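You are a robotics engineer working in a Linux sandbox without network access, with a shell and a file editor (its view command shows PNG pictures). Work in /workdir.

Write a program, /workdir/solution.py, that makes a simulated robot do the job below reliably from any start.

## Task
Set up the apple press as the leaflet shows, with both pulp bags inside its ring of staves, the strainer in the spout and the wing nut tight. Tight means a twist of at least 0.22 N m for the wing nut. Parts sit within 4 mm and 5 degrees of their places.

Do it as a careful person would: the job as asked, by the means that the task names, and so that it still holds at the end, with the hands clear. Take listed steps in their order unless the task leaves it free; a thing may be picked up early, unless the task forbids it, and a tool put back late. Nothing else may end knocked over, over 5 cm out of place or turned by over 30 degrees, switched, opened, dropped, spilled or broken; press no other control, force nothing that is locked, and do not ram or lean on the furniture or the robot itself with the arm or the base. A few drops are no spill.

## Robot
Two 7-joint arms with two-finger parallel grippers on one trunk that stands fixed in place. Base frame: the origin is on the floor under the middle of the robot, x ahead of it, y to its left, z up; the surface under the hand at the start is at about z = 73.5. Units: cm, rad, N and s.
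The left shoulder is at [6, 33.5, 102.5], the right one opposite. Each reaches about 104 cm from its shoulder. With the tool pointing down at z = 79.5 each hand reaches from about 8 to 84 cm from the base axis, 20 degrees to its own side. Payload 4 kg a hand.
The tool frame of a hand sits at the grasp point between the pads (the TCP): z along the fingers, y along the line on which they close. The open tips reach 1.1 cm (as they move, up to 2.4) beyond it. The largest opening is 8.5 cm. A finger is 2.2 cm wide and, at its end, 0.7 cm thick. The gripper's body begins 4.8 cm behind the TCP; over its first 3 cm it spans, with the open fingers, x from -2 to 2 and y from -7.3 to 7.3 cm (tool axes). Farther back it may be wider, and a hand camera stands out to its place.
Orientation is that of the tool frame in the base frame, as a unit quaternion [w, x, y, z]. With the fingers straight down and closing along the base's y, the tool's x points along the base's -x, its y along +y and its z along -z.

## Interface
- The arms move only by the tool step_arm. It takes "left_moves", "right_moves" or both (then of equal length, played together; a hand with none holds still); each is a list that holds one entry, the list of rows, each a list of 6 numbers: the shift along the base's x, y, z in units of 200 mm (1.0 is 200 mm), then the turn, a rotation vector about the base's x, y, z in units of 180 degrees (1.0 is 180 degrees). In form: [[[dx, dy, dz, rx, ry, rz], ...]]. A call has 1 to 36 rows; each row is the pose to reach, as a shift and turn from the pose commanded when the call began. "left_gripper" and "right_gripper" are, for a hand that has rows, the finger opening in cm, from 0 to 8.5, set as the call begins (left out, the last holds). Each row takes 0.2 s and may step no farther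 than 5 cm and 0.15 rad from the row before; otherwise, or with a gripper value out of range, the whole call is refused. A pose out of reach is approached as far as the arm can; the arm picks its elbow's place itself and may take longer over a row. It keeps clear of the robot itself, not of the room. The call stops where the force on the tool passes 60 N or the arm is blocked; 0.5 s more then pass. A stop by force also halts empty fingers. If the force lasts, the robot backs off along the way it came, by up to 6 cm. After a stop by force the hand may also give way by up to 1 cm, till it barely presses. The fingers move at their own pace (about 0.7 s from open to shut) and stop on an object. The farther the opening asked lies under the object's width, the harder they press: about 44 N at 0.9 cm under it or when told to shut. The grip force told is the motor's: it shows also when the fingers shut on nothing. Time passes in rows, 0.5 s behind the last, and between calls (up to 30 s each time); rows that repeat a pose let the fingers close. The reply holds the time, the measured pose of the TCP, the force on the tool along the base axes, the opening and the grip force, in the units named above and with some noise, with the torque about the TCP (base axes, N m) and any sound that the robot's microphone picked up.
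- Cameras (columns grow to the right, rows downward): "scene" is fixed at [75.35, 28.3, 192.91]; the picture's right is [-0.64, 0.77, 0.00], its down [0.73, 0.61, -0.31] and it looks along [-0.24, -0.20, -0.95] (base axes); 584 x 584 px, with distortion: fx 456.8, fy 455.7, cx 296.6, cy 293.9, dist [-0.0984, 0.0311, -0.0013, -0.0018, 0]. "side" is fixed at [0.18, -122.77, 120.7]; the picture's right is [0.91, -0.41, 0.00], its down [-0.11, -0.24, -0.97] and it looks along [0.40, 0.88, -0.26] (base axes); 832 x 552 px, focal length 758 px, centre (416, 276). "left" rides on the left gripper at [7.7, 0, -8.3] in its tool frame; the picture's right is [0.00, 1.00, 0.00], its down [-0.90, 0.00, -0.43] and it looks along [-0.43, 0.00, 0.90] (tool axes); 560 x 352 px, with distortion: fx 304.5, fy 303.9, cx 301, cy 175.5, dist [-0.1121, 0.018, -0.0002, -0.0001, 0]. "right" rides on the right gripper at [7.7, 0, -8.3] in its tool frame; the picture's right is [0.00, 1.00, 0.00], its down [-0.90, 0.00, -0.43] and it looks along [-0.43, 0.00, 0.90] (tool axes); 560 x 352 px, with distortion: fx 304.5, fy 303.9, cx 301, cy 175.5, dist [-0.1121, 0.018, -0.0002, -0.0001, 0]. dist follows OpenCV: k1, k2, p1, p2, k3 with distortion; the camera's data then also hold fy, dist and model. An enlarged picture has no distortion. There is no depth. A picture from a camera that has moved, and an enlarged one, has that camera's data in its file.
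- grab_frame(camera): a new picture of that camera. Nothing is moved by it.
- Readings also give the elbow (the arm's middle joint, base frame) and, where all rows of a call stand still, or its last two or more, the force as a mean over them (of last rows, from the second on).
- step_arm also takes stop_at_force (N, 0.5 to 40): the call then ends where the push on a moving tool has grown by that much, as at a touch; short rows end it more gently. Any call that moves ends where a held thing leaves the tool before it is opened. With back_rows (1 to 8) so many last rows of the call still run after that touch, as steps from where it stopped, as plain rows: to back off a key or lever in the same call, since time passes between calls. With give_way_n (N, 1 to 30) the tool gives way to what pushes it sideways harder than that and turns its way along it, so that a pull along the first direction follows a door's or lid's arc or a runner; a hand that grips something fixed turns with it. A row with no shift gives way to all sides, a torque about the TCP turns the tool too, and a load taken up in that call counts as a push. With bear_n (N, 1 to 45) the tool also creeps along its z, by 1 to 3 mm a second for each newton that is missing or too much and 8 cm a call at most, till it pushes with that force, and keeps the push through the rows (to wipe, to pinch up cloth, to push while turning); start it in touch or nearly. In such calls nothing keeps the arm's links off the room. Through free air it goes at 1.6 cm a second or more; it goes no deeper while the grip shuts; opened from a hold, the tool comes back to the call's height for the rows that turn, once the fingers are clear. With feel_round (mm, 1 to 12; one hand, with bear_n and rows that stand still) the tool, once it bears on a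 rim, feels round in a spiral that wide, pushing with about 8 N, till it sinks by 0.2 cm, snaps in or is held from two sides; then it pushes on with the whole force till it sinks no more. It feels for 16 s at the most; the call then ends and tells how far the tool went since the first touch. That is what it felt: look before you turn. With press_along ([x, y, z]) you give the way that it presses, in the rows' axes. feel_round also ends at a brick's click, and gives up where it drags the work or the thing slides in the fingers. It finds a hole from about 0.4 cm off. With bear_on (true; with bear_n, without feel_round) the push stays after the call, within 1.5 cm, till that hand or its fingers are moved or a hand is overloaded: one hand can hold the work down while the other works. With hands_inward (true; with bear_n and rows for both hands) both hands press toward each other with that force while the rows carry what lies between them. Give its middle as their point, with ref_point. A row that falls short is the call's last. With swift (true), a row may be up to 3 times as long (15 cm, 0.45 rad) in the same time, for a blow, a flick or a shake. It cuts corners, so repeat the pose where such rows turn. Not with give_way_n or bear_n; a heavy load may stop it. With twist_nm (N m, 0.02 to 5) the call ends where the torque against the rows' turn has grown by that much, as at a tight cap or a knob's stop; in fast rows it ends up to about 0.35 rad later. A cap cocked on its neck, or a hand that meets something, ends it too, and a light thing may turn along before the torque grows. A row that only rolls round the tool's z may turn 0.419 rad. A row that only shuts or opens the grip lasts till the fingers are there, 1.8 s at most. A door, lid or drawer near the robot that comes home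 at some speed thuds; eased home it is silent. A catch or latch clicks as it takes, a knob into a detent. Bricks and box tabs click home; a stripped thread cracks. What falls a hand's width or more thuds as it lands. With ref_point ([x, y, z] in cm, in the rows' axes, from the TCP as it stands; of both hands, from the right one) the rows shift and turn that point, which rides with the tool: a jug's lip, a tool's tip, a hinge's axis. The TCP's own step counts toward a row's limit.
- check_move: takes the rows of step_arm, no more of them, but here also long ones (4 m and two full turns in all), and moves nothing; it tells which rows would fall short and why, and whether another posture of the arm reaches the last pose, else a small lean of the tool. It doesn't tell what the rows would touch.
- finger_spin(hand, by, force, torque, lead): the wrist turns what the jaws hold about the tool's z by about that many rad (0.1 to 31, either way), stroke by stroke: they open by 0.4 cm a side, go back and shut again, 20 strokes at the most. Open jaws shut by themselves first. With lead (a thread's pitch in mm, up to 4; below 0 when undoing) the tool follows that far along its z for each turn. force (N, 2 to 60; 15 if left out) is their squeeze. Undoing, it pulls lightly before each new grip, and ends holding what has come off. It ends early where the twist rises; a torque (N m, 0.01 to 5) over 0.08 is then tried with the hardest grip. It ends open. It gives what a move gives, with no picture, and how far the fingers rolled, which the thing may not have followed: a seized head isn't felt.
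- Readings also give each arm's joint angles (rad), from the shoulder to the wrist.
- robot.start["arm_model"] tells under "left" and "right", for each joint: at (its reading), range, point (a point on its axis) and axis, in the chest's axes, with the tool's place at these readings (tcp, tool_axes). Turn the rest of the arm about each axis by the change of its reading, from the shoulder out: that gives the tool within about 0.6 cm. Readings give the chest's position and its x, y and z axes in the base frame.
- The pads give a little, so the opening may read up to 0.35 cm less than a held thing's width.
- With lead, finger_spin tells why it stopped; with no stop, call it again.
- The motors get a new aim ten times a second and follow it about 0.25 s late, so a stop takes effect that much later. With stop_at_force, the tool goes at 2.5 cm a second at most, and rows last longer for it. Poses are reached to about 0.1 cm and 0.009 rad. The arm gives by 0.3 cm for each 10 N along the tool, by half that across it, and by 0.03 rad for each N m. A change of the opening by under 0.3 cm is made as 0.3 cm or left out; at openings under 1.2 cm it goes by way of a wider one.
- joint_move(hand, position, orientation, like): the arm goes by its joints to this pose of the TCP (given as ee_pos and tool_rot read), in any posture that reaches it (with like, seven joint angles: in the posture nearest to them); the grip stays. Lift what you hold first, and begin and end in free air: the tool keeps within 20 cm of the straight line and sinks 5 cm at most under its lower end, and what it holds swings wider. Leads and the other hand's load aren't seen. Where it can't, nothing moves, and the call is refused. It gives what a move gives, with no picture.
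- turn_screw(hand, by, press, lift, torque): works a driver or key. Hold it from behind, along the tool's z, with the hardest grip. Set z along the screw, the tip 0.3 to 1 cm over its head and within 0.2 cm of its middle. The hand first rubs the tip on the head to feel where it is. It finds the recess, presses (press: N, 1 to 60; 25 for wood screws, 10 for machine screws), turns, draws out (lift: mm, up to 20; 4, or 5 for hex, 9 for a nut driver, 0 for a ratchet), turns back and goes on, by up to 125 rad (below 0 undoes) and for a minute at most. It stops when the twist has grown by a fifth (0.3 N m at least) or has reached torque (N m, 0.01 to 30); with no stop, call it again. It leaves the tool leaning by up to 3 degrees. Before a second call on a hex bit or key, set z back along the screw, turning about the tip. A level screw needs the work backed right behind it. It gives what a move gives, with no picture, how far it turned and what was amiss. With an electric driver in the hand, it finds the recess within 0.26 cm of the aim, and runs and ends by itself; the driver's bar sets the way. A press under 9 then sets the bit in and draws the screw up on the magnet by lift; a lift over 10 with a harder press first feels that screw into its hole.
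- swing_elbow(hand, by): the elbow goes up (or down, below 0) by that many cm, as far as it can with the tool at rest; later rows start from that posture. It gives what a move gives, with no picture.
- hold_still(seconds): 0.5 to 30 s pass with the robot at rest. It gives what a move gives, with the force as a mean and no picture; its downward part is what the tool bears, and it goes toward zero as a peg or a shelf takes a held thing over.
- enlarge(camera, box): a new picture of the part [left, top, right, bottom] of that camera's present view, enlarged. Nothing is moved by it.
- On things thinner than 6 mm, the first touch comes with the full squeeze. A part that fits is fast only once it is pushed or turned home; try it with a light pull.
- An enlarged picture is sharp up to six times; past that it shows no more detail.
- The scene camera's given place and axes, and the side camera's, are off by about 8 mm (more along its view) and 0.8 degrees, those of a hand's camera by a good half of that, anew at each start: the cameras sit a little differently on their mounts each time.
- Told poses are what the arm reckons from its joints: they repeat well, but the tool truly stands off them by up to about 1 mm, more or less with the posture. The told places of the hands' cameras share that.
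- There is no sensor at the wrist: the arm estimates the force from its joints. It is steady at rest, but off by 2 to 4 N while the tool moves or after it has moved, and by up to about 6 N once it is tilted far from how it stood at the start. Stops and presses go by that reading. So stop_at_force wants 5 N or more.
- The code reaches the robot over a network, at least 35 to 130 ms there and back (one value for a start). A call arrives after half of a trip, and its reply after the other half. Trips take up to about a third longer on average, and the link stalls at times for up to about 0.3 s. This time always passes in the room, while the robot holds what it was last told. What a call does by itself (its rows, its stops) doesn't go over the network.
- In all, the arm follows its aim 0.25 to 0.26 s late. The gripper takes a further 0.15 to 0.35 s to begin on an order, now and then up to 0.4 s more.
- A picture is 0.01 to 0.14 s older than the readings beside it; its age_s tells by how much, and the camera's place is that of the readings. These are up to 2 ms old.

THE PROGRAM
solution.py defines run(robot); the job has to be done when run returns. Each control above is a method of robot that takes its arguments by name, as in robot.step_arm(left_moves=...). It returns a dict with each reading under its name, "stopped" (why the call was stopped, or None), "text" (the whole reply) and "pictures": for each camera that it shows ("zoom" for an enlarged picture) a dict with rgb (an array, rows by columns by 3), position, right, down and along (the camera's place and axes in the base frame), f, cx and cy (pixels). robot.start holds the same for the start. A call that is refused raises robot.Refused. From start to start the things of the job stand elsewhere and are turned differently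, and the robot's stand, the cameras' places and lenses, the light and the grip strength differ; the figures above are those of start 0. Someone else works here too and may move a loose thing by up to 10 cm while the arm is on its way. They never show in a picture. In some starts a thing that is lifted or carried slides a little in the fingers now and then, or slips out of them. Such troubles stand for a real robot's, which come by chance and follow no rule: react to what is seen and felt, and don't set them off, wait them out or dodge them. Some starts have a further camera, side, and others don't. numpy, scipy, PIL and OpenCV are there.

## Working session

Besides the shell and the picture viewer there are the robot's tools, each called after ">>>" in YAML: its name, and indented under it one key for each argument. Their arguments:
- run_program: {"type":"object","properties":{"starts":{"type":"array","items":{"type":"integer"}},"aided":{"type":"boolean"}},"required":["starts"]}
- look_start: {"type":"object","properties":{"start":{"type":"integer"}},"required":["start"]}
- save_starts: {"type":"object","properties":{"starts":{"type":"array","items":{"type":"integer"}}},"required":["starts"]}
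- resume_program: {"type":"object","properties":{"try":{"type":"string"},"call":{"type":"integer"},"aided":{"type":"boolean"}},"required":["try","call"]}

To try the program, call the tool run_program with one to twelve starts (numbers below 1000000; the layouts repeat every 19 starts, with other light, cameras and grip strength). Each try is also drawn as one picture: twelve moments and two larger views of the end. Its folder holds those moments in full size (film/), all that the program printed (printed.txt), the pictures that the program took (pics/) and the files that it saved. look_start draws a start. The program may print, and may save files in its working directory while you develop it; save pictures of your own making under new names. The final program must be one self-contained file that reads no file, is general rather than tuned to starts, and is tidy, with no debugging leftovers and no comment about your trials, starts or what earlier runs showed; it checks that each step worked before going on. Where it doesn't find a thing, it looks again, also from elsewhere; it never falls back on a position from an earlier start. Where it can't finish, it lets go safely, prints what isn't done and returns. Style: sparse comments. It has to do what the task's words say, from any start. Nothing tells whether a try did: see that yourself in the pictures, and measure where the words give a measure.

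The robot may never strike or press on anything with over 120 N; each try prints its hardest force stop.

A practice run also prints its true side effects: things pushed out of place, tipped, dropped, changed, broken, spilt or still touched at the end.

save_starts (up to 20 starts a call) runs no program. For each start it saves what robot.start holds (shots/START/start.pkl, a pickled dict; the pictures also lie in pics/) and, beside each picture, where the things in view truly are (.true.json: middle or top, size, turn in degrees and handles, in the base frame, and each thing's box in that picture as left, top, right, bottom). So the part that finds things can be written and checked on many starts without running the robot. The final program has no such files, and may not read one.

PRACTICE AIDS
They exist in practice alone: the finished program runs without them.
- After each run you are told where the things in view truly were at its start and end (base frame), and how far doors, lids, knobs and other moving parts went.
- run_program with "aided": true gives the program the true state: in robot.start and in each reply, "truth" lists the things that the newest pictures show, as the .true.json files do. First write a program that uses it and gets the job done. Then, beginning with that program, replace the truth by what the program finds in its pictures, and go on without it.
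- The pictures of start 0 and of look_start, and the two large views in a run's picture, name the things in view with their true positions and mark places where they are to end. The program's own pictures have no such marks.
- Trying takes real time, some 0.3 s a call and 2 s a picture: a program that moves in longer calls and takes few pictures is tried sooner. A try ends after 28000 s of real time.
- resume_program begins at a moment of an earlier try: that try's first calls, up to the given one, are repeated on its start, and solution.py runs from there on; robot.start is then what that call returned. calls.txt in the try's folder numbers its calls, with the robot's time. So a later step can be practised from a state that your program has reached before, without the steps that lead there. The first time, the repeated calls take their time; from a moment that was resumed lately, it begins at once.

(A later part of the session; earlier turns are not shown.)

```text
    def log(*a): print('[%d]'%NCALL[0],*a,file=LOG,flush=True)
                 ~~~~~^^^^^^^^^^^^^^^^^^^^^^^^^^^^^^^^^^^^^^^^
  File "solution.py", line 2105, in print
    def print(*a,**k): log('PRINT',*a)
                       ~~~^^^^^^^^^^^^
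  File "solution.py", line 1969, in log
    def log(*a): print('[%d]'%NCALL[0],*a,file=LOG,flush=True)
                 ~~~~~^^^^^^^^^^^^^^^^^^^^^^^^^^^^^^^^^^^^^^^^
  File "solution.py", line 2105, in print
    def print(*a,**k): log('PRINT',*a)
                       ~~~^^^^^^^^^^^^
  File "solution.py", line 1969, in log
    def log(*a): print('[%d]'%NCALL[0],*a,file=LOG,flush=True)
                 ~~~~~^^^^^^^^^^^^^^^^^^^^^^^^^^^^^^^^^^^^^^^^
  File "solution.py", line 2105, in print
    def print(*a,**k): log('PRINT',*a)
                       ~~~^^^^^^^^^^^^
  File "solution.py", line 1969, in log
    def log(*a): print('[%d]'%NCALL[0],*a,file=LOG,flush=True)
                 ~~~~~^^^^^^^^^^^^^^^^^^^^^^^^^^^^^^^^^^^^^^^^
  File "solution.py", line 2105, in print
    def print(*a,**k): log('PRINT',*a)
                       ~~~^^^^^^^^^^^^
  File "solution.py", line 1969, in log
    def log(*a): print('[%d]'%NCALL[0],*a,file=LOG,flush=True)
                 ~~~~~^^^^^^^^^^^^^^^^^^^^^^^^^^^^^^^^^^^^^^^^
  File "solution.py", line 2105, in print
    def print(*a,**k): log('PRINT',*a)
                       ~~~^^^^^^^^^^^^
  File "solution.py", line 1969, in log
    def log(*a): print('[%d]'%NCALL[0],*a,file=LOG,flush=True)
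                 ~~~~~^^^^^^^^^^^^^^^^^^^^^^^^^^^^^^^^^^^^^^^^
  File "solution.py", line 2105, in print
    def print(*a,**k): log('PRINT',*a)
                       ~~~^^^^^^^^^^^^
  File "solution.py", line 1969, in log
    def log(*a): print('[%d]'%NCALL[0],*a,file=LOG,flush=True)
                 ~~~~~^^^^^^^^^^^^^^^^^^^^^^^^^^^^^^^^^^^^^^^^
RecursionError: maximum recursion depth exceeded

start 131: the program crashed; ended at 8 s after 1 calls; force stops 0; side effects: none; picture: runs/041_start131/film.png
truly, at the start (base frame, cm): apple press pan middle [60.6, 16.2, 83.4], turned 89.0 degrees; beech stave middle [54.4, 40.6, 79.6], turned -7.0 degrees; beech stave middle [59.8, 39.9, 79.6], turned -7.0 degrees; beech stave middle [65.2, 39.2, 79.6], turned -7.0 degrees; beech stave middle [53.8, 35.4, 79.6], turned -7.0 degrees; beech stave middle [59.2, 34.8, 79.6], turned -7.0 degrees; beech stave middle [64.5, 34.1, 79.6], turned -7.0 degrees; beech stave middle [52.1, -6.0, 79.6], turned 15.0 degrees; beech stave middle [57.3, -4.6, 79.6], turned 15.0 degrees; beech stave middle [62.5, -3.2, 79.6], turned 15.0 degrees; beech stave middle [53.5, -11.0, 79.6], turned 15.0 degrees; beech stave middle [58.7, -9.6, 79.6], turned 15.0 degrees; beech stave middle [63.9, -8.2, 79.6], turned 15.0 degrees; apple pulp bag middle [49.7, 49.3, 76.5], turned 107.0 degrees; apple pulp bag middle [45.9, 63.4, 76.5], turned 63.0 degrees; spout strainer middle [42.5, 32.1, 75.8], turned -93.0 degrees
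truly, at the end (base frame, cm): apple press pan middle [60.6, 16.2, 83.4], turned 89.0 degrees; beech stave middle [54.4, 40.6, 79.6], turned -7.0 degrees; beech stave middle [59.8, 39.9, 79.6], turned -7.0 degrees; beech stave middle [65.2, 39.2, 79.6], turned -7.0 degrees; beech stave middle [53.8, 35.4, 79.6], turned -7.0 degrees; beech stave middle [59.2, 34.8, 79.6], turned -7.0 degrees; beech stave middle [64.5, 34.1, 79.6], turned -7.0 degrees; beech stave middle [52.1, -6.0, 79.6], turned 15.0 degrees; beech stave middle [57.3, -4.6, 79.6], turned 15.0 degrees; beech stave middle [62.5, -3.2, 79.6], turned 15.0 degrees; beech stave middle [53.5, -11.0, 79.6], turned 15.0 degrees; beech stave middle [58.7, -9.6, 79.6], turned 15.0 degrees; beech stave middle [63.9, -8.2, 79.6], turned 15.0 degrees; apple pulp bag middle [49.7, 49.3, 76.5], turned 107.0 degrees; apple pulp bag middle [45.9, 63.4, 76.5], turned 63.0 degrees; spout strainer middle [42.5, 32.1, 75.8], turned -93.0 degrees
ile "solution.py", line 1969, in log
    def log(*a): print('[%d]'%NCALL[0],*a,file=LOG,flush=True)
                 ~~~~~^^^^^^^^^^^^^^^^^^^^^^^^^^^^^^^^^^^^^^^^
  File "solution.py", line 2105, in print
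    def print(*a,**k): log('PRINT',*a)
                       ~~~^^^^^^^^^^^^
  File "solution.py", line 1969, in log
    def log(*a): print('[%d]'%NCALL[0],*a,file=LOG,flush=True)
                 ~~~~~^^^^^^^^^^^^^^^^^^^^^^^^^^^^^^^^^^^^^^^^
  File "solution.py", line 2105, in print
    def print(*a,**k): log('PRINT',*a)
                       ~~~^^^^^^^^^^^^
  File "solution.py", line 1969, in log
    def log(*a): print('[%d]'%NCALL[0],*a,file=LOG,flush=True)
                 ~~~~~^^^^^^^^^^^^^^^^^^^^^^^^^^^^^^^^^^^^^^^^
  File "solution.py", line 2105, in print
    def print(*a,**k): log('PRINT',*a)
                       ~~~^^^^^^^^^^^^
  File "solution.py", line 1969, in log
    def log(*a): print('[%d]'%NCALL[0],*a,file=LOG,flush=True)
                 ~~~~~^^^^^^^^^^^^^^^^^^^^^^^^^^^^^^^^^^^^^^^^
  File "solution.py", line 2105, in print
    def print(*a,**k): log('PRINT',*a)
                       ~~~^^^^^^^^^^^^
  File "solution.py", line 1969, in log
    def log(*a): print('[%d]'%NCALL[0],*a,file=LOG,flush=True)
                 ~~~~~^^^^^^^^^^^^^^^^^^^^^^^^^^^^^^^^^^^^^^^^
  File "solution.py", line 2105, in print
    def print(*a,**k): log('PRINT',*a)
                       ~~~^^^^^^^^^^^^
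  File "solution.py", line 1969, in log
    def log(*a): print('[%d]'%NCALL[0],*a,file=LOG,flush=True)
                 ~~~~~^^^^^^^^^^^^^^^^^^^^^^^^^^^^^^^^^^^^^^^^
  File "solution.py", line 2105, in print
    def print(*a,**k): log('PRINT',*a)
                       ~~~^^^^^^^^^^^^
  File "solution.py", line 1969, in log
    def log(*a): print('[%d]'%NCALL[0],*a,file=LOG,flush=True)
                 ~~~~~^^^^^^^^^^^^^^^^^^^^^^^^^^^^^^^^^^^^^^^^
  File "solution.py", line 2105, in print
    def print(*a,**k): log('PRINT',*a)
                       ~~~^^^^^^^^^^^^
  File "solution.py", line 1969, in log
    def log(*a): print('[%d]'%NCALL[0],*a,file=LOG,flush=True)
                 ~~~~~^^^^^^^^^^^^^^^^^^^^^^^^^^^^^^^^^^^^^^^^
  File "solution.py", line 2105, in print
    def print(*a,**k): log('PRINT',*a)
                       ~~~^^^^^^^^^^^^
  File "solution.py", line 1969, in log
    def log(*a): print('[%d]'%NCALL[0],*a,file=LOG,flush=True)
                 ~~~~~^^^^^^^^^^^^^^^^^^^^^^^^^^^^^^^^^^^^^^^^
RecursionError: maximum recursion depth exceeded

start 135: the program crashed; ended at 7 s after 1 calls; force stops 0; side effects: none; picture: runs/041_start135/film.png
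truly, at the start (base frame, cm): apple press pan middle [53.0, 4.7, 83.4], turned -97.0 degrees; beech stave middle [49.4, 26.2, 79.6], turned -1.0 degrees; beech stave middle [54.8, 26.0, 79.6], turned -1.0 degrees; beech stave middle [60.2, 25.9, 79.6], turned -1.0 degrees; beech stave middle [49.3, 21.0, 79.6], turned -1.0 degrees; beech stave middle [54.7, 20.8, 79.6], turned -1.0 degrees; beech stave middle [60.1, 20.7, 79.6], turned -1.0 degrees; beech stave middle [38.8, -12.5, 79.6], turned 2.0 degrees; beech stave middle [44.2, -12.3, 79.6], turned 2.0 degrees; beech stave middle [49.6, -12.2, 79.6], turned 2.0 degrees; beech stave middle [39.0, -17.7, 79.6], turned 2.0 degrees; beech stave middle [44.4, -17.5, 79.6], turned 2.0 degrees; beech stave middle [49.8, -17.4, 79.6], turned 2.0 degrees; apple pulp bag middle [30.9, 35.7, 76.5], turned -60.0 degrees; apple pulp bag middle [44.6, 45.8, 76.5], turned 163.0 degrees; spout strainer middle [41.1, 28.3, 75.8], turned -93.0 degrees
truly, at the end (base frame, cm): apple press pan middle [53.0, 4.7, 83.4], turned -97.0 degrees; beech stave middle [49.4, 26.2, 79.6], turned -1.0 degrees; beech stave middle [54.8, 26.0, 79.6], turned -1.0 degrees; beech stave middle [60.2, 25.9, 79.6], turned -1.0 degrees; beech stave middle [49.3, 21.0, 79.6], turned -1.0 degrees; beech stave middle [54.7, 20.8, 79.6], turned -1.0 degrees; beech stave middle [60.1, 20.7, 79.6], turned -1.0 degrees; beech stave middle [38.8, -12.5, 79.6], turned 2.0 degrees; beech stave middle [44.2, -12.3, 79.6], turned 2.0 degrees; beech stave middle [49.6, -12.2, 79.6], turned 2.0 degrees; beech stave middle [39.0, -17.7, 79.6], turned 2.0 degrees; beech stave middle [44.4, -17.5, 79.6], turned 2.0 degrees; beech stave middle [49.8, -17.4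, 79.6], turned 2.0 degrees; apple pulp bag middle [30.9, 35.7, 76.5], turned -60.0 degrees; apple pulp bag middle [44.6, 45.8, 76.5], turned 163.0 degrees; spout strainer middle [41.1, 28.3, 75.8], turned -93.0 degrees
ile "solution.py", line 1969, in log
    def log(*a): print('[%d]'%NCALL[0],*a,file=LOG,flush=True)
                 ~~~~~^^^^^^^^^^^^^^^^^^^^^^^^^^^^^^^^^^^^^^^^
  File "solution.py", line 2105, in print
    def print(*a,**k): log('PRINT',*a)
                       ~~~^^^^^^^^^^^^
  File "solution.py", line 1969, in log
    def log(*a): print('[%d]'%NCALL[0],*a,file=LOG,flush=True)
                 ~~~~~^^^^^^^^^^^^^^^^^^^^^^^^^^^^^^^^^^^^^^^^
  File "solution.py", line 2105, in print
    def print(*a,**k): log('PRINT',*a)
                       ~~~^^^^^^^^^^^^
  File "solution.py", line 1969, in log
    def log(*a): print('[%d]'%NCALL[0],*a,file=LOG,flush=True)
                 ~~~~~^^^^^^^^^^^^^^^^^^^^^^^^^^^^^^^^^^^^^^^^
  File "solution.py", line 2105, in print
    def print(*a,**k): log('PRINT',*a)
                       ~~~^^^^^^^^^^^^
  File "solution.py", line 1969, in log
    def log(*a): print('[%d]'%NCALL[0],*a,file=LOG,flush=True)
                 ~~~~~^^^^^^^^^^^^^^^^^^^^^^^^^^^^^^^^^^^^^^^^
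  File "solution.py", line 2105, in print
    def print(*a,**k): log('PRINT',*a)
                       ~~~^^^^^^^^^^^^
  File "solution.py", line 1969, in log
    def log(*a): print('[%d]'%NCALL[0],*a,file=LOG,flush=True)
                 ~~~~~^^^^^^^^^^^^^^^^^^^^^^^^^^^^^^^^^^^^^^^^
  File "solution.py", line 2105, in print
    def print(*a,**k): log('PRINT',*a)
                       ~~~^^^^^^^^^^^^
  File "solution.py", line 1969, in log
    def log(*a): print('[%d]'%NCALL[0],*a,file=LOG,flush=True)
                 ~~~~~^^^^^^^^^^^^^^^^^^^^^^^^^^^^^^^^^^^^^^^^
  File "solution.py", line 2105, in print
    def print(*a,**k): log('PRINT',*a)
                       ~~~^^^^^^^^^^^^
  File "solution.py", line 1969, in log
    def log(*a): print('[%d]'%NCALL[0],*a,file=LOG,flush=True)
                 ~~~~~^^^^^^^^^^^^^^^^^^^^^^^^^^^^^^^^^^^^^^^^
  File "solution.py", line 2105, in print
    def print(*a,**k): log('PRINT',*a)
                       ~~~^^^^^^^^^^^^
  File "solution.py", line 1969, in log
    def log(*a): print('[%d]'%NCALL[0],*a,file=LOG,flush=True)
                 ~~~~~^^^^^^^^^^^^^^^^^^^^^^^^^^^^^^^^^^^^^^^^
  File "solution.py", line 2105, in print
    def print(*a,**k): log('PRINT',*a)
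                       ~~~^^^^^^^^^^^^
  File "solution.py", line 1969, in log
    def log(*a): print('[%d]'%NCALL[0],*a,file=LOG,flush=True)
                 ~~~~~^^^^^^^^^^^^^^^^^^^^^^^^^^^^^^^^^^^^^^^^
RecursionError: maximum recursion depth exceeded
```

```bash
cd /workdir; ls; cat build.sh; cat w/e16.py; cat w/dbg.py; wc -l src/*
```

```text
build.sh
pics
runs
shots
solution.py
src
src_v1
src_v2
src_v3
src_v4
src_v5
src_v6
src_v7
src_v8
src_v9
start0
w
#!/bin/bash
# build.sh            -> final solution;  build.sh w/x.py -> debug build with that driver
cd /workdir
if [ -z "$1" ]; then cat src/*.py > solution.py; else cat src/*.py w/dbg.py "$1" > solution.py; fi
python -c "import ast;ast.parse(open('/workdir/solution.py').read())"
DROPPED=set(); RNG=[None]; RES=[]
_sd=Mover.set_down
def sd(j,a,grasp,site,shaken,anyhow=False):
    t=a.held; rng=RNG[0]
    if id(t) not in DROPPED and site.holder is j.pan:
        DROPPED.add(id(t))
        if rng.random()<{WASHER:.7,NUT:1,BLOCK:.4,PLATE:.3}.get(t.shape,0):
            above=shifted(site.T,(site.slack+site.rise)*UP)@inv(t.local); j.travel(a,above)
            way=rot_z(rng.normal()*.9)@unit((pos(j.plan.start.T)-pos(site.T))*[1,1,0]); r=rng.uniform(1.2,5.5)
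            a.move(shifted(above,(r+2)*way))
            a.held=None; a.play([a.aim]*2+[shifted(above,(r+1-k)*way) for k in range(3)],grip=min(8.5,a.gap+1.)); a.held=t
            log('DROP',t.shape.name,fmt(t.T)); RES.append(t.shape.name[:5]); raise Astray(a.let_go(),'dropped')
    _sd(j,a,grasp,site,shaken,anyhow)
Mover.set_down=sd
def print(*a,**k): log('PRINT',*a)
def go(j):
    RNG[0]=np.random.default_rng(int(abs(j.robot.start['left_ee_pos'][0]*1000+j.robot.start['right_ee_pos'][1]*100))+SEED)
    why=''
    try: j.work()
    except (Hopeless,*j.troubles) as e: why=str(e)
    j.withdraw(); builtins.print(NCALL[0],' '.join(RES),why,j.undone() or 'done'); side(j.robot,'end',pos(j.pan.T)+11*UP,12,'scene')
SEED=0
def run(robot): guarded(lambda: go(Job(Tap(robot))))

import pickle, time as _time
np.set_printoptions(precision=2,suppress=True,linewidth=170)
LOG=open('log.txt','w'); PICS=[]; NCALL=[0]
def log(*a): print('[%d]'%NCALL[0],*a,file=LOG,flush=True)
def fmt(T):
    return '(%.2f %.2f %.2f y%.1f t%.1f)'%(*pos(T),np.degrees(yaw_of(T)),np.degrees(np.arccos(min(1,abs(T[2,2])))))
class Tap:
    def __init__(s,r): s.r=r; s.start=r.start; s.Refused=r.Refused
    def __getattr__(s,n):
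        def call(**k):
            NCALL[0]+=1
            try: out=getattr(s.r,n)(**k)
            except Exception as e:
                log(n,'REFUSED',e); NCALL[0]-=1; raise
            if n not in('enlarge','grab_frame'):
                side=k.get('hand') or ('left' if 'left_moves' in k else 'right')
                extra=[l for l in out['text'].split('\n') if l and not l.startswith(('left_','right_','chest','time_s','left joints','right joints'))]
                o={a:(round(b,2) if isinstance(b,float) else b) for a,b in k.items() if a not in('hand','position','orientation','like') and 'moves' not in a}
                log(' ',n[:4],side[0],len(k[side+'_moves'][0]) if side+'_moves' in k else '',o or '','t%.0f'%out['time_s'],np.array(out[side+'_ee_pos']),'g',out[side+'_finger_gap'],'F',np.round(out[side+'_force'],1),'M',np.array(out[side+'_torque']),'q',np.round(out[side+'_joint angles'],1),out['stopped'] or '',extra or '')
            return out
        return call
_vinit=View.__init__
def _init(self,picture,tcp,gap,error,margin):
    _vinit(self,picture,tcp,gap,error,margin); self.id=len(PICS); p=dict(picture); p['rgb']=cv2.imencode('.jpg',np.ascontiguousarray(p['rgb']),[1,97])[1]; p.update(tp=np.array(tcp),gap=gap,err=error.copy(),margin=margin,call=NCALL[0]); PICS.append(p)
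View.__init__=_init
FITS=[]; QUIET=[False]
_fit=fit
def nameof(sh): return ([n for n,v in globals().items() if v is sh]+['SPINDLE'])[0]
def fit(views,shape,T,things=(),*a,**k):
    T1=_fit(views,shape,T,things,*a,**k)
    if QUIET[0]: return T1
    sup=views[0].support(shape,T1,things)
    d=difference(T,T1); log('fit',shape.name,'pics',[v.id for v in views],fmt(T1),'moved',d[0],np.degrees(d[1]),'sup %.2f'%sup)
    FITS.append(dict(pics=[v.id for v in views],shape=nameof(shape),T0=T,T=T1,share=sup,things=[(nameof(t.shape),t.T) for t in things],uv=[v.project(v.edges(shape,T1,things)[:,:3]) for v in views]))
    return T1
_search=search
def search(views,shape,*a,**k):
    r=_search(views,shape,*a,**k); log('search',shape.name,[v.id for v in views][:2],[('%.2f'%s,fmt(T)) for s,T in r]); return r
EXTRA={}
def dump(): pickle.dump(dict(pics=PICS,fits=FITS,extra=EXTRA),open('out.pkl','wb'))
SIDE={}
def side(robot,name,P,half=8,cam='side'):
    try: c=SIDE.get(cam) or robot.start['pictures'].get(cam) or robot.grab_frame(camera=cam)['pictures'][cam]; SIDE[cam]=c
    except Exception: return
    d=np.array(P)-c['position']; z=d@c['along']; u=c['cx']+c['f']*(d@c['right'])/z; v=c['cy']+c['f']*(d@c['down'])/z; h=half*c['f']/z
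    H,W=c['rgb'].shape[:2]; w=h*W/H
    u=np.clip(u,w,W-w); v=np.clip(v,h,H-h)
    p=robot.enlarge(camera=cam,box=[float(u-w),float(v-h),float(u+w),float(v+h)])['pictures']['zoom']; cv2.imwrite('side_'+name+'.png',p['rgb'][:,:,::-1])
def state(j):
    names={v:n for n,v in globals().items() if isinstance(v,Shape)}
    idx=lambda h: None if h is None else h.side if isinstance(h,Arm) else j.things.index(h)
    pl=lambda t: None if t.place is None else [p is t.place for p in PLACES[t.holder.shape]].index(True)
    return dict(things=[(names[t.shape],t.local,idx(t.holder),pl(t)) for t in j.things],err={a.side:a.cam_error for a in j.arms},parked=[a.side for a in j.parked],
        lost=[j.things.index(t) for t in j.lost],outline=j.outline,
        model=j.model,lens={a.side:{k:a.lens[k] for k in('f','cx','cy')} for a in j.arms})
def mark(j,name):
    EXTRA.setdefault('marks',{})[name]=(NCALL[0],state(j)); log('MARK',name)
def load_state(j,st):
    arms={a.side:a for a in j.arms}
    j.things=[Thing(globals().get(nm,STAVE),loc) for nm,loc,h,p in st['things']]
    for t,(nm,loc,h,p) in zip(j.things,st['things']):
        t.holder=None if h is None else arms[h] if isinstance(h,str) else j.things[h]
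        if p is not None: t.place=PLACES[t.holder.shape][p]
        if isinstance(h,str): arms[h].held=t
    for s,a in arms.items(): a.cam_error=st['err'][s]; a.calibrated=True
    j.parked={arms[s] for s in st['parked']}; j.pan=j.things[0]; j.lost=[j.things[i] for i in st['lost']]; j.outline=st['outline']
def restore(robot,blob):
    import base64
    n,st=pickle.loads(base64.b64decode(blob)); NCALL[0]=n
    tap=Tap(robot); tap.start=dict(robot.start); tap.start['arm_model']=st['model']
    tap.start['pictures']={s:dict(l,rgb=np.zeros((352,560,3))) for s,l in st['lens'].items()}
    if 'left_ee_pos' not in tap.start: tap.start.update({k:v for k,v in robot.hold_still(seconds=.5).items() if k!='pictures'}); NCALL[0]+=1
    j=Job(tap); load_state(j,st)
    return j
_jinit=Job.__init__
JOB=[None]
def jinit(self,robot): _jinit(self,robot); self.model=robot.start['arm_model']; self.robot=robot; JOB[0]=self
Job.__init__=jinit
_refit=Mover.refit_held
def refit_held(self,arm,views,shaken):
    t=arm.held; T0=t.T; _refit(self,arm,views,shaken)
    p=apply(arm.T,[0,0,reach(arm.gap)-.8]); M=t.T@inv(T0); d=apply(M,p)-p; r=np.degrees(log_r(M[:3,:3]))
    log('HOLD',t.shape.name,'pic',views[-1].id,'%.2f'%evidence(views,t.shape,t.T,self.others(t)),'(dz%.2f x%.2f p%.1f y%.1f)'%(d[2],d@np.cross(-UP,arm.T[:3,1]),r@arm.T[:3,1],r[2]))
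Mover.refit_held=refit_held
_offset=Mover.offset_of; OFF=[None]
def offset_of(self,site,view): OFF[0]=_offset(self,site,view); return OFF[0]
Mover.offset_of=offset_of
_lower=Mover.lower
def lower(self,arm,site,*a):
    r=_lower(self,arm,site,*a); log('LOWERED',arm.held.shape.name,'short %.2f'%r,'offset',OFF[0]); return r
Mover.lower=lower
def where(s): return (getattr(getattr(s.holder,'shape',0),'name','hand') if s.holder else 'air' if s.place is ALOFT else 'table')
_carry=Mover.carry
def carry(self,p):
    if p.start.place is not ALOFT: mark(self,'c%d'%NCALL[0])
    log('PLAN',p.thing.shape.name,p.arm.side,'cost %.1f'%p.cost,'w',p.grasp.width,'g',[g is p.grasp for g in GRASPS[p.thing.shape]].index(True),where(p.start),fmt(p.start.T@p.grasp.tool),'pull',p.start.pull[:2],'->',where(p.goal),fmt(p.goal.T@p.grasp.tool),'slack',p.goal.slack); _carry(self,p)
Mover.carry=carry
_locate=Scene.locate
def locate(self,t):
    mark(self,'l%d'%NCALL[0]); log('LOCATE',t.shape.name,fmt(t.T)); _locate(self,t); log('LOCATED',t.shape.name,fmt(t.T),t.middle,where(t))
Scene.locate=locate
_ff=fit_freely
def fit_freely(views,shape,T,things):
    QUIET[0]=True
    try: r=_ff(views,shape,T,things)
    finally: QUIET[0]=False
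    log('free',shape.name,[v.id for v in views],'%.2f'%r[0],apply(r[1],shape.middle),'tilt %.0f'%np.degrees(tilt_of(r[1])))
    FITS.append(dict(pics=[v.id for v in views],shape=nameof(shape),T0=T,T=r[1],share=r[0],free=True,things=[(nameof(t.shape),t.T) for t in things],uv=[v.project(v.edges(shape,r[1],things)[:,:3]) for v in views]))
    return r
import builtins,traceback
NP=[0]
def print(*a,**k):
    if k.get('file'): return builtins.print(*a,**k)
    log('PRINT',*a); NP[0]+=1
    if NP[0]<12 or 'Trouble' not in str(a[0]): builtins.print('[%d]'%NCALL[0],str(' '.join(map(str,a)))[:110])
_run=run
def guarded(f,*a):
    t0=_time.process_time()
    try: f(*a)
    except Exception as e: log('FAILED',traceback.format_exc()); print('FAILED',repr(e)[:150])
    finally: log('cpu',_time.process_time()-t0); dump()
def finish(j):
    try: j.work()
    except (Hopeless,*j.troubles) as e: print('Stopped:',e)
    j.withdraw(); print(j.undone() or 'done'); side(j.robot,'end',pos(j.pan.T)+11*UP,12)
  142 src/00_head.py
  170 src/10_arm.py
  266 src/20_parts.py
  326 src/30_vision.py
  138 src/35_hunt.py
  113 src/40_motion.py
  141 src/45_grasps.py
  201 src/50_scene.py
  467 src/60_job.py
 1964 total
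```

```bash
cd /workdir; sed -i "s/^def print(\*a,\*\*k): log('PRINT',\*a)$/def print(*a,**k): builtins.print(*a,**k) if k.get('file') else log('PRINT',*a)/" w/e16.py; grep -n "def print" w/e16.py; cat src/60_job.py
```

```text
15:def print(*a,**k): builtins.print(*a,**k) if k.get('file') else log('PRINT',*a)


# ---------------------------------------------------------------- moving a part

NUDGES = [(0, 0), (0, 0), (0.2, 0), (-0.2, 0), (0, 0.15), (0, -0.15)]
SLIDES = lattice(np.arange(-0.45, 1.6, 0.15), np.arange(-0.6, 0.61, 0.15), rad(np.arange(-20, 21)), [0], [0])
SKEWS = lattice(np.arange(-0.3, 0.31, 0.15), np.arange(-0.4, 0.41, 0.1), rad(np.arange(-7.5, 8, 1.5)), rad(np.arange(-12, 13, 2)), [0])
HEADINGS = rad(np.arange(0, 360, 30))
PUSH_LEANS = np.vstack([(0, 0), disc(rad(20), 8), disc(rad(40), 8)])
SWIVEL = {BAG: (4, 0), STRAINER: (6, 0), NUT: (3, 3)}

UPRIGHT, QUARTER_TURNS = np.eye(3), [rot_v((x, y, 0)) for x, y in disc(PI / 2, 4)]

# How a part may be left on the table for a new grasp, if it cannot be stood up.
RESTS = {STAVE: [LYING, LYING @ rot_z(PI / 2)], STRAINER: [LYING], NUT: [LYING], BAG: [rot_y(-PI / 2), rot_y(PI / 2)]}


class Mover(Scene):
    def __init__(self, robot):
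        super().__init__(robot)
        self.plan, self.failed, self.retries = None, collections.Counter(), collections.Counter()

    def carry(self, plan):
        self.failed[plan.arm, id(plan.grasp)] += 1
        self.take(plan)
        if plan.onward:
            self.travel(plan.arm, plan.goal.T @ inv(plan.thing.local))
            self.check_hold(plan.arm, plan.thing.surround(0), True)
            self.carry(plan.onward)
        else:
            self.set_down(plan.arm, plan.grasp, plan.goal, abs(plan.goal.T[2, 2] - plan.start.T[2, 2]) > 0.02)
            self.failed.clear()

    def take(self, plan):
        """Grips a part where it lies, or in the other hand, and lifts it clear."""
        arm, thing, grasp, site = plan[1:5]
        giver = self.partner(arm) if site.place is ALOFT else None
        thing.move(min(thing.shape.likes(thing.T), key=lambda T: norm(difference(T, site.T)[1])))
        self.travel(arm, shifted(thing.T @ grasp.tool, HOVER * site.way), grasp.before, not giver)
        if not self.confirm(thing, arm.view(thing.surround(0))):
            raise Astray(thing, "has been moved")
        tool = thing.T @ grasp.tool
        arm.move(shifted(tool, (HOVER - 1) * site.way), tool, stop_at_force=9)
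        if not arm.stopped:
            arm.settle(tool, 0.08)
            arm.jaws(max(0, grasp.width - 1.5))
        if abs(arm.gap - grasp.width) > min(0.35, 0.6 * grasp.width):
            arm.jaws(grasp.before)
            arm.move(shifted(tool, HOVER * site.way))
            raise Astray(thing, "was missed")
        centred = pos(inv(arm.T) @ tool) * [1, 0, 1]
        thing.put(arm.T @ shifted(inv(grasp.tool), centred), arm)
        arm.held, arm.held_gap = thing, arm.gap
        given, self.plan = self.plan, plan
        if giver:
            giver.held = None
            giver.loosen(given.grasp.after)
            giver.move(giver.aim @ flat(z=-12))
        arm.move(*[shifted(arm.aim, site.pull + h * UP) for h in (0.5, site.rise)], step=1.2)
        if not giver:
            self.draw_in(arm)

    def draw_in(self, arm):
        """Brings a part that was lifted near the table's edge further over the table before it goes higher."""
        def safety(shift):
            return min(self.inland(arm.held.middle + shift), 10) - 0.15 * norm(shift[:2]) - 0.3 * shift[2]

        shifts = [np.r_[xy, z] for length in (5, 10) for xy in disc(length, 12) for z in (3, 6, 10)]
        for shift in sorted((shift for shift in shifts if safety(shift) > safety(0 * UP)), key=safety, reverse=True):
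            goal = shifted(arm.aim, shift)
            if all(arm.solve(T)[1] < 1.5 and self.room(arm, arm.gap, T, 2) >= 2 for T in between([arm.aim, goal, raised(goal, 8)], 2, 1)):
                arm.move(goal)
                return

    def check_hold(self, arm, points, shaken):
        """Sights the held part from two heights, so that no edge behind it misleads; returns the lower picture."""
        low = arm.aim
        arm.move(raised(low, 3))
        upper = arm.view(arm.held.surround(1))
        arm.move(low)
        view = arm.view(points)
        upper.tool = view.tool
        upper.correct(arm.cam_error)
        self.refit_held(arm, [upper, view], shaken)
        return view

    def refit_held(self, arm, views, shaken):
        """Takes note of how the held part has slid down, slid across, pitched or swivelled between the pads."""
        thing, shape, others, closing = arm.held, arm.held.shape, self.others(arm.held), arm.T[:3, 1]
        pads, down = apply(arm.T, [0, 0, reach(arm.gap) - 0.8]), unit(closing[2] * closing - UP + 0.05 * arm.T[:3, 2])
        across, ways = np.cross(down, closing), np.zeros((5, 6))
        ways[:2, :3], ways[2:, 3:] = (down, across), (closing, down, across)
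        loose = np.r_[0.4, 0.3, rad([10, *SWIVEL.get(shape, (0, 0))]) + 1e-4]
        firm = loose if shaken or shape in (BAG, STRAINER) else loose * [1, 0.2, 0.07, 0.5, 0.5]

        def likeliest(moves):
            return moves[best_of(views, shape, thing.T, [twisted(thing.T, x @ ways, pads) for x in moves], others, 0.15)] / loose

        tries = [(firm, likeliest(SKEWS) if shape is STRAINER else 0), (loose, likeliest(SLIDES))]
        tries += [(loose, [0, 0, 0, s, 0]) for s in (-1.2, 1.2) if shape is BAG]
        fits = [fit(views, shape, thing.T, others, SPANS[2:], sizes[:, None] * ways, pads, start) for sizes, start in tries]
        support = np.array([evidence(views, shape, T, others) for T in fits])
        support[0] += 0.1
        if support.max() > SURE + 0.1:
            thing.move(fits[support.argmax()])

    def offset_of(self, site, view):
        """How far from its reckoned place the picture shows a site, or None if it does not show it."""
        landmark, holder = site.place.landmark, site.holder
        if not landmark:
            return np.zeros(3)
        others = self.others(holder)
        seen = fit([view], landmark, holder.T, others, SPANS[1:], ON_TABLE * [1, 1, 1, 1, 1, 0.01], pos(site.T))
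        return pos(seen @ inv(holder.T) @ site.T) - pos(site.T) if view.support(landmark, seen, others) > SURE else None

    def lower(self, arm, site, shaken, nudge):
        """Sights the held part over a site and lowers it by feel; returns how far it stays above."""
        thing, place, goal = arm.held, site.place, raised(site.T, site.slack)
        view = self.check_hold(arm, np.vstack([thing.surround(0), pos(site.T) + stack((disc(3.5, 8), place.depth))]), shaken)
        offset = self.offset_of(site, view)
        if offset is None:
            offset, view, holder, others = np.zeros(3), arm.view(), site.holder, self.others(site.holder)
            if holder not in self.lost and len(view.edges(holder.shape, holder.T, others)) > 150 and not self.confirm(holder, view):
                raise Astray(holder, "has been moved")
        if thing.shape is BAG:  # gripped off its middle, it swivels back as it is let go
            goal = goal @ flat(yaw=rad(1.6) * np.clip(pos(inv(thing.local))[1] / 2, -1, 1))
        tool = shifted(goal @ inv(thing.local), offset + rot_z(yaw_of(arm.T)) @ [*nudge, 0])
        entry = raised(tool, max(place.depth - site.slack, 0) + 0.6)
        arm.move(*[shifted(entry, site.pull + h * UP) for h in (site.rise - place.depth - 0.6, 0)], entry, stop_at_force=9)
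        if not arm.stopped:
            arm.settle(entry)
            arm.move(raised(tool, -0.7), step=(place.depth + 1.3) / 28, stop_at_force=place.push)
        return thing.T[2, 3] - goal[2, 3]

    def set_down(self, arm, grasp, site, shaken, anyhow=False):
        """Brings the held part into a site, lets go and looks whether it stays."""
        thing, depth = arm.held, site.place.depth - site.slack
        above = shifted(site.T, site.pull + (site.slack + site.rise) * UP)
        self.travel(arm, above @ inv(thing.local))
        for attempt, nudge in enumerate(NUDGES):
            short = self.lower(arm, site, shaken or attempt > 0, nudge)
            borne, home = short > -0.55 - site.slack, short < min(0.6, 0.45 * depth) or attempt > 0 and short < depth - 0.9
            if borne and home or attempt > 0 and anyhow:
                break
            arm.move(raised(arm.aim, site.rise - short), step=1.2)
        else:
            raise Astray(site.holder or self.pan, "does not take the %s" % thing.shape.name)
        arm.let_go().put(site.T, site.holder, site.holder and site.place)
        arm.loosen(grasp.after)
        arm.move(shifted(arm.aim, HOVER * site.way), step=1.2)
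        view = arm.view(thing.surround(2))
        if not (self.confirm(thing, view, need=0.6) or self.inspect(thing)):
            raise Astray(thing, "did not stay in its place")
        offset = self.offset_of(site, view)
        miss = misfit(thing.T if offset is None else shifted(thing.T, -offset), site) if site.holder else 0
        if thing.shape is BAG and miss > 0.8:
            self.retries[thing] += 1
            if self.retries[thing] < 3 + 3 * (miss > 1) and self.plan_for(thing, goals_of(BAG, [site], self.others(thing))):
                thing.put(thing.T)
        elif miss > 1:
            raise Astray(thing, "does not sit right")

    def put_back(self):
        """Sets the held part down where it came from, or on a free spot if it came from the other hand."""
        arm, thing, grasp, site = self.plan[1:5]
        if site.place is ALOFT:
            site = best_site(arm, grasp, grasp.after, self.rests(thing, [UPRIGHT]), self.others(thing), np.inf)[1]
        if not site:
            raise Hopeless("there is no room to set the %s down" % thing.shape.name)
        self.set_down(arm, grasp, site._replace(rise=shaft(thing.shape, shifted(site.T, site.pull), self.others(thing))), True, True)

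    def holds(self, shape, arms):
        return [(arm, grasp, grasp.cost + 0.3 * (arm in self.parked) + 1.5 * self.failed[arm, id(grasp)])
                for grasp in GRASPS[shape] for arm in arms]

    def plan_for(self, thing, goals, T=None):
        """The best plan for a part as it lies, or as it would at T."""
        starts = starts_of(thing if T is None else Thing(thing.shape, T), self.pan)
        return plan_move(self.holds(thing.shape, self.arms), thing, starts, goals, self.others(thing))

    def rests(self, thing, turns):
        """Sites on free spots of the table for a part turned in one of these ways."""
        poses = [flat(*spot, yaw) @ pose(R=R) for spot in self.free_spots(thing) for yaw in HEADINGS for R in turns]
        return goals_of(thing.shape, [Site(raised(T, -thing.shape.foot(T))) for T in poses], self.others(thing))

    def relay(self, thing, goals, turn=UPRIGHT):
        """The best plan by which one hand holds a part in the air, turned so, and the other takes it on to a goal."""
        shape, others, starts, plans = thing.shape, self.others(thing), starts_of(thing, self.pan), []
        spots = [(xy, z, abs(xy[1]) / 30 + z / 15 + 2 * (norm(xy - pos(self.pan.T)[:2]) < 16))
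                 for xy in grid((49, 0), 16, 8) if self.inland(xy) > 2 for z in (15, 26)]
        stops = [Site(flat(*xy, TABLE + z, yaw) @ pose(R=turn), place=ALOFT, cost=cost) for xy, z, cost in spots for yaw in HEADINGS]
        stops = goals_of(shape, [stop for stop in stops if clearance(shape, stop.T, others, 6) >= 6], others)
        for arm, grasp, cost in self.holds(shape, self.arms):
            from_own_side = [stop for stop in stops if stop.T[1, :3] @ grasp.tool[:3, 2] * arm.sign < -0.6]
            plans.append(plan_move([(arm, grasp, cost)], thing, starts, from_own_side, others))
        best = None
        for plan in sorted(filter(None, plans), key=lambda plan: plan.cost):
            if not best or plan.cost + 2 < best.cost:
                hand = Thing(hand_shape(plan.grasp.after + 1), plan.goal.T @ plan.grasp.tool)
                aloft = [Site(T, place=ALOFT) for T in shape.likes(plan.goal.T)]
                onward = plan_move(self.holds(shape, [self.partner(plan.arm)]), thing, aloft, goals, others + [hand])
                if onward and (not best or plan.cost + onward.cost < best.cost):
                    best = plan._replace(cost=plan.cost + onward.cost, onward=onward)
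        return best

    def stopover(self, thing, stops, goals):
        """The best plan that brings a part to a stop from which it can be taken on to a goal."""
        for _ in range(12):
            plan = self.plan_for(thing, stops)
            if not plan or self.plan_for(thing, goals, plan.goal.T):
                return plan
            stops = [stop for stop in stops if not any(np.allclose(T, stop.T) for T in thing.shape.likes(plan.goal.T))]
        return None

    def detours(self, thing, goals):
        """Plans that bring a part nearer to its goals: stood up elsewhere, handed over, or laid where there is room."""
        shape = thing.shape
        standing = goals_of(shape, self.sites(shape, RACK, TRAY), self.others(thing))
        if shape not in (STAVE, STRAINER):
            standing += self.rests(thing, [UPRIGHT])
        yield self.stopover(thing, standing, goals) or self.relay(thing, goals)
        if not thing.holder:
            lying = self.rests(thing, RESTS.get(shape, []))
            yield from (self.relay(thing, goals, turn) for turn in QUARTER_TURNS)
            yield self.relay(thing, standing) or self.stopover(thing, lying, goals + standing)
            yield self.plan_for(thing, standing) or self.plan_for(thing, lying)

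    def plan_next(self, shape, seats):
        """The best way to bring on a part of this shape: strays first, far seats and far staves before near ones."""
        parts = sorted((t for t in self.every(shape) if t.holder is not self.pan), key=lambda t: -self.strain(t.middle))
        seats = sorted(seats, key=lambda seat: -self.strain(pos(seat.T)))
        for group in ([t for t in parts if not t.holder], [t for t in parts if t.holder]):
            strays = [t for t in self.inside(None) if t not in group and t is not self.pan]
            free = [seat for seat in seats if group and clearance(shape, seat.T, strays, 0.2) > 0.1]
            goals = goals_of(shape, [seat._replace(cost=min(1.5 * k, 3)) for k, seat in enumerate(free)], self.others(*group[:1]))
            plans = {}
            for thing in group:
                source = thing.holder or thing
                plans[source] = plans.get(source) or self.plan_for(thing, goals)
            plan = min(filter(None, plans.values()), key=lambda plan: plan.cost, default=None)
            plan = plan or next((plan for thing in group for plan in self.detours(thing, goals) if plan), None)
            if plan:
                return plan
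        return None

    def on_plate(self):
        """The washer or nut that has fallen on the plate, if any."""
        foot = pos(self.every(PLATE)[0].T)
        return next((t for t in self.every(WASHER) + self.every(NUT)
                     if not t.holder and norm((t.middle - foot)[:2]) < 5.4 and t.middle[2] > foot[2] + 1), None)

    def dig_out(self, stray):
        """The next plan to free a part on the plate: the stack comes off the spindle, then the part off the plate."""
        thing = next((t for shape in (WASHER, BLOCK, PLATE) for t in self.every(shape) if t.holder is self.pan), stray)
        goals = goals_of(thing.shape, self.sites(thing.shape, TRAY), self.others(thing))
        goals += self.rests(thing, [UPRIGHT] + RESTS.get(thing.shape, []))
        plan = self.plan_for(thing, goals)
        if thing is stray:
            return plan or next(filter(None, self.detours(stray, goals)), None)
        if plan:
            stray.put(stray.T, thing if thing.shape is PLATE else None)
            self.lost.append(stray)
        return plan

    def shoves(self, thing):
        """Strokes of shut fingers that push a part over the table toward more room, the most useful first."""
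        shape, others, hand, pushes = thing.shape, self.others(thing), hand_shape(0), []

        def room(shift):
            return clearance(shape, shifted(thing.T, shift), others, 9)

        touch = min(room(0 * UP), 0) - 0.15
        level = min(0.25 * (thing.middle[2] - TABLE) + 0.08, 0.6) - 0.06 * min(self.retries[thing], 2)
        for way in np.c_[disc(1, 24), np.zeros(24)]:
            free = itertools.takewhile(lambda s: room(s * way) > touch and self.inland(thing.middle + s * way)
                                       > min(self.inland(thing.middle), 0) - 2, range(1, 11))
            pushes += [(room(s * way + 3 * UP) - room(3 * UP) + 0.15 * s, s, way) for s in free if s in (2, 4, 7, 10)]
        for _, length, way in sorted((push for push in pushes if push[0] > 0), key=lambda push: -push[0]):
            for lean, yaw, arm in itertools.product(PUSH_LEANS, np.arctan2(way[1], way[0]) + rad([90, -90, 0, 180]), self.arms):
                T = pose(thing.middle, rot_v((*lean, 0)) @ hand_rot(yaw)) @ flat(z=-reach(0))
                T = raised(T, level - hand.foot(T))
                while clearance(hand, T, [thing], 0.5) < 0.5:
                    T = shifted(T, -0.25 * way)
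                end = shifted(T, (length + 0.5) * way)
                stroke = [T @ flat(z=-8), T, end, shifted(end, -way), shifted(end, -way) @ flat(z=-8)]
                if (all(arm.solve(P)[1] < 2 for P in stroke) and clearance(hand, stroke[0], [thing], 0.5) >= 0.5
                        and all(clearance(hand, P, others, 0.3) >= 0.3 for P in between(stroke, 1.5, 1))):
                    yield arm, stroke, length * way

    def shove(self, shape):
        """Frees a stray part that no hand can take where it lies; failing that, doubts that it lies there."""
        strays = [thing for thing in self.inside(None) if thing.shape is shape]
        for thing in strays:
            if shape.foot(thing.T) < 0.4:
                for arm, stroke, shift in self.shoves(thing):
                    self.travel(arm, stroke[0], 0.01)
                    arm.move(*stroke[1:3], stop_at_force=10)
                    arm.move(*[shifted(P, pos(arm.T - stroke[2])) for P in stroke[3:]])
                    thing.move(shifted(thing.T, shift))
                    self.retries[thing] += 1
                    raise Astray(thing, "had to be pushed free")
        if strays and len(self.dead_ends) < MOST_SWEEPS:
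            self.dead_ends.append(strays[0].middle)
            raise Astray(strays[0], "cannot be taken where it seems to lie")
        raise Hopeless("there is no way to bring the %s to its place" % shape.name)


# ---------------------------------------------------------------- the job

ORDER = (STRAINER, BAG, STAVE, HOOP, PLATE, BLOCK, WASHER, NUT)
NUT_SEAT, KEY_GAP, TWIST = 18.33, 4.6, 0.45
MOST_STEPS = 80


class Job(Mover):
    def __init__(self, robot):
        super().__init__(robot)
        self.tight, self.done = False, False
        self.troubles = Trouble, robot.Refused, np.linalg.LinAlgError, cv2.error

    def key(self, arm, lean, yaw, height):
        """The hand over the spindle with its open finger tips at a height."""
        tips = pos(self.pan.T) + height * UP
        T = pose(tips + reach(KEY_GAP) * UP, hand_rot(yaw))
        return turned(T, lean * unit(np.cross(UP, arm.shoulder - tips)), tips + 0.7 * UP)

    def best_key(self):
        """The arm, lean and middle heading at which the wrist turns most freely over the spindle."""
        options = []
        for arm, lean, yaw in itertools.product(self.arms, rad([0, 4, 8, 12]), rad(np.arange(0, 360, 10))):
            q, cost = arm.solve(self.key(arm, lean, yaw, SPINDLE_TOP + 4.5))
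            if q is not None:
                options.append((cost + 6 * lean + abs(q[6]) + 0.3 * (arm in self.parked), arm, lean, yaw))
        if not options:
            raise Hopeless("the wing nut is out of reach")
        return min(options, key=lambda o: o[0])[1:]

    def watch_nut(self, nut, arm):
        """The nut's height on the spindle from a picture; its turn is noted too."""
        view, others = arm.view(apply(nut.T, NUT.cloud * [1, 4, 1])), self.others(nut)
        T = flat(*pos(self.pan.T)[:2], nut.T[2, 3], yaw_of(nut.T))
        poses = [T @ flat(z=z, yaw=a) for a in rad(np.arange(-30, 31, 1.5)) for z in (-0.3, -0.1, 0.1)]
        T = fit([view], NUT, poses[best_of([view], NUT, T, poses, others, 0.2)], others, freedom=FREE[[2, 5]])
        if view.support(NUT, fit([view], NUT, T, others), others) < SURE:
            raise Astray(nut, "has left the spindle")
        nut.move(T)
        return float(np.clip(T[2, 3] - TABLE, NUT_SEAT, SPINDLE_TOP))

    def tighten(self):
        """Runs the wing nut down with a finger behind each wing, half a turn a stroke."""
        nut = self.every(NUT)[0]
        arm, lean, heading = self.best_key()
        end, height = heading - rad(95), SPINDLE_TOP - 0.32
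        key = functools.partial(self.key, arm, lean)

        def roll(start, stop, level, step):
            return [key(yaw, level) for yaw in np.linspace(start, stop, int(abs(stop - start) / step) + 2)[1:]]

        def twist_at(yaw):
            arm.play([key(yaw, height + 1.4)] * 4)
            return -arm.torque @ arm.T[:3, 2]

        self.travel(arm, key(heading, height + 4.4), KEY_GAP)
        for _ in range(24):
            height = self.watch_nut(nut, arm)
            start = end + rad(50) + (yaw_of(nut.T) - rad(32) - end - rad(50)) % PI
            arm.move(key(heading, height + 4.4))
            arm.play(roll(heading, start, height + 4.4, 0.35))
            arm.move(key(start, height + 1.4), stop_at_force=8)
            heading = start
            if not arm.stopped:
                arm.play(roll(start, end, height + 1.4, 0.25) + [key(end, height + 1.4)], twist_nm=0.3)
                heading = end + wrap(-difference(key(end, 0), arm.T)[1] @ arm.T[:3, 2] - 2) + 2
                nut.move(flat(*pos(nut.T), min(heading + rad(55), start + rad(32))))
            tight = False
            if arm.stopped and heading != start:
                arm.move(key(heading + rad(14), height + 1.4))
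                free = np.mean([twist_at(heading + rad(a)) for a in (11, 9)])
                for heading in heading + rad(np.arange(6, -30, -1.5)):
                    tight = twist_at(heading) - free > TWIST
                    if tight:
                        break
                nut.move(flat(*pos(nut.T), heading + rad(57)))
            heading += rad(12)
            for _ in range(2):
                arm.move(key(heading, height + 1.4), key(heading, height + 4.4))
                if not arm.stopped:
                    break
            if tight:
                if self.watch_nut(nut, arm) > NUT_SEAT + 0.5:
                    raise Hopeless("the wing nut binds before it is down")
                self.tight = True
                return
        raise Hopeless("the wing nut does not get tight")

    def review(self):
        """A last look at the parts that could have shifted unseen."""
        for thing in self.every(STRAINER) + self.every(HOOP):
            site = Site(self.pan.T @ thing.place.local, self.pan, thing.place)
            if not (self.inspect(thing) and misfit(thing.T, site) < 1 or self.examine(thing) > SURE and thing.holder):
                raise Astray(thing, "has shifted")
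        self.done = True

    def advance(self):
        """Does whatever is needed next."""
        if self.outline is None:
            self.take_stock()
        elif self.left.held or self.right.held:
            self.put_back()
        elif self.lost:
            self.locate(self.lost[0])
            del self.lost[0]
        else:
            shape, stray = next((shape for shape in ORDER if self.sites(shape, PAN)), None), self.on_plate()
            trapped = stray and (stray.shape is not shape or sum(self.failed.values()) > 2)
            plan = shape and not trapped and self.plan_next(shape, self.sites(shape, PAN)) or stray and self.dig_out(stray)
            if plan:
                self.carry(plan)
            elif shape:
                self.shove(stray.shape if stray else shape)
            elif not self.tight:
                self.tighten()
            else:
                self.review()

    def work(self):
        for _ in range(MOST_STEPS):
            try:
                self.advance()
            except self.troubles as trouble:
                print("Trouble:", trouble)
                if isinstance(trouble, Astray) and trouble.thing not in self.lost:
                    self.lost.append(trouble.thing)
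            if self.done:
                return
        raise Hopeless("too much has gone wrong")

    def withdraw(self):
        """Sets down what is still held, at its source or else right below, and takes the hands clear."""
        with contextlib.suppress(*self.troubles):
            if self.left.held or self.right.held:
                self.put_back()
        for arm in self.arms:
            with contextlib.suppress(*self.troubles):
                if arm.held:
                    arm.move(raised(arm.aim, -arm.held.shape.foot(arm.held.T) - 0.5), stop_at_force=8)
                    arm.let_go()
                    arm.loosen(self.plan.grasp.after)
                    arm.move(raised(arm.aim, HOVER))
        for arm in self.arms:
            with contextlib.suppress(*self.troubles):
                self.park(arm)

    def undone(self):
        seated = [t.place for t in self.others() if t.holder is self.pan]
        empty = collections.Counter(place.shape.name for place in PLACES[PAN] if not any(place is p for p in seated))
        return ["%d x %s not in place" % (n, name) for name, n in empty.items()] + ["wing nut not tight"] * (not self.tight)


def run(robot):
    job = Job(robot)
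    try:
        job.work()
    except Exception as failure:
        print("Stopped:", failure)
    job.withdraw()
    print("Not done: " + "; ".join(job.undone()) if job.undone() else "The press is set up and its wing nut is tight.")
```

```bash
cd /workdir; ./build.sh w/e16.py && echo ok
```

```text
ok
```

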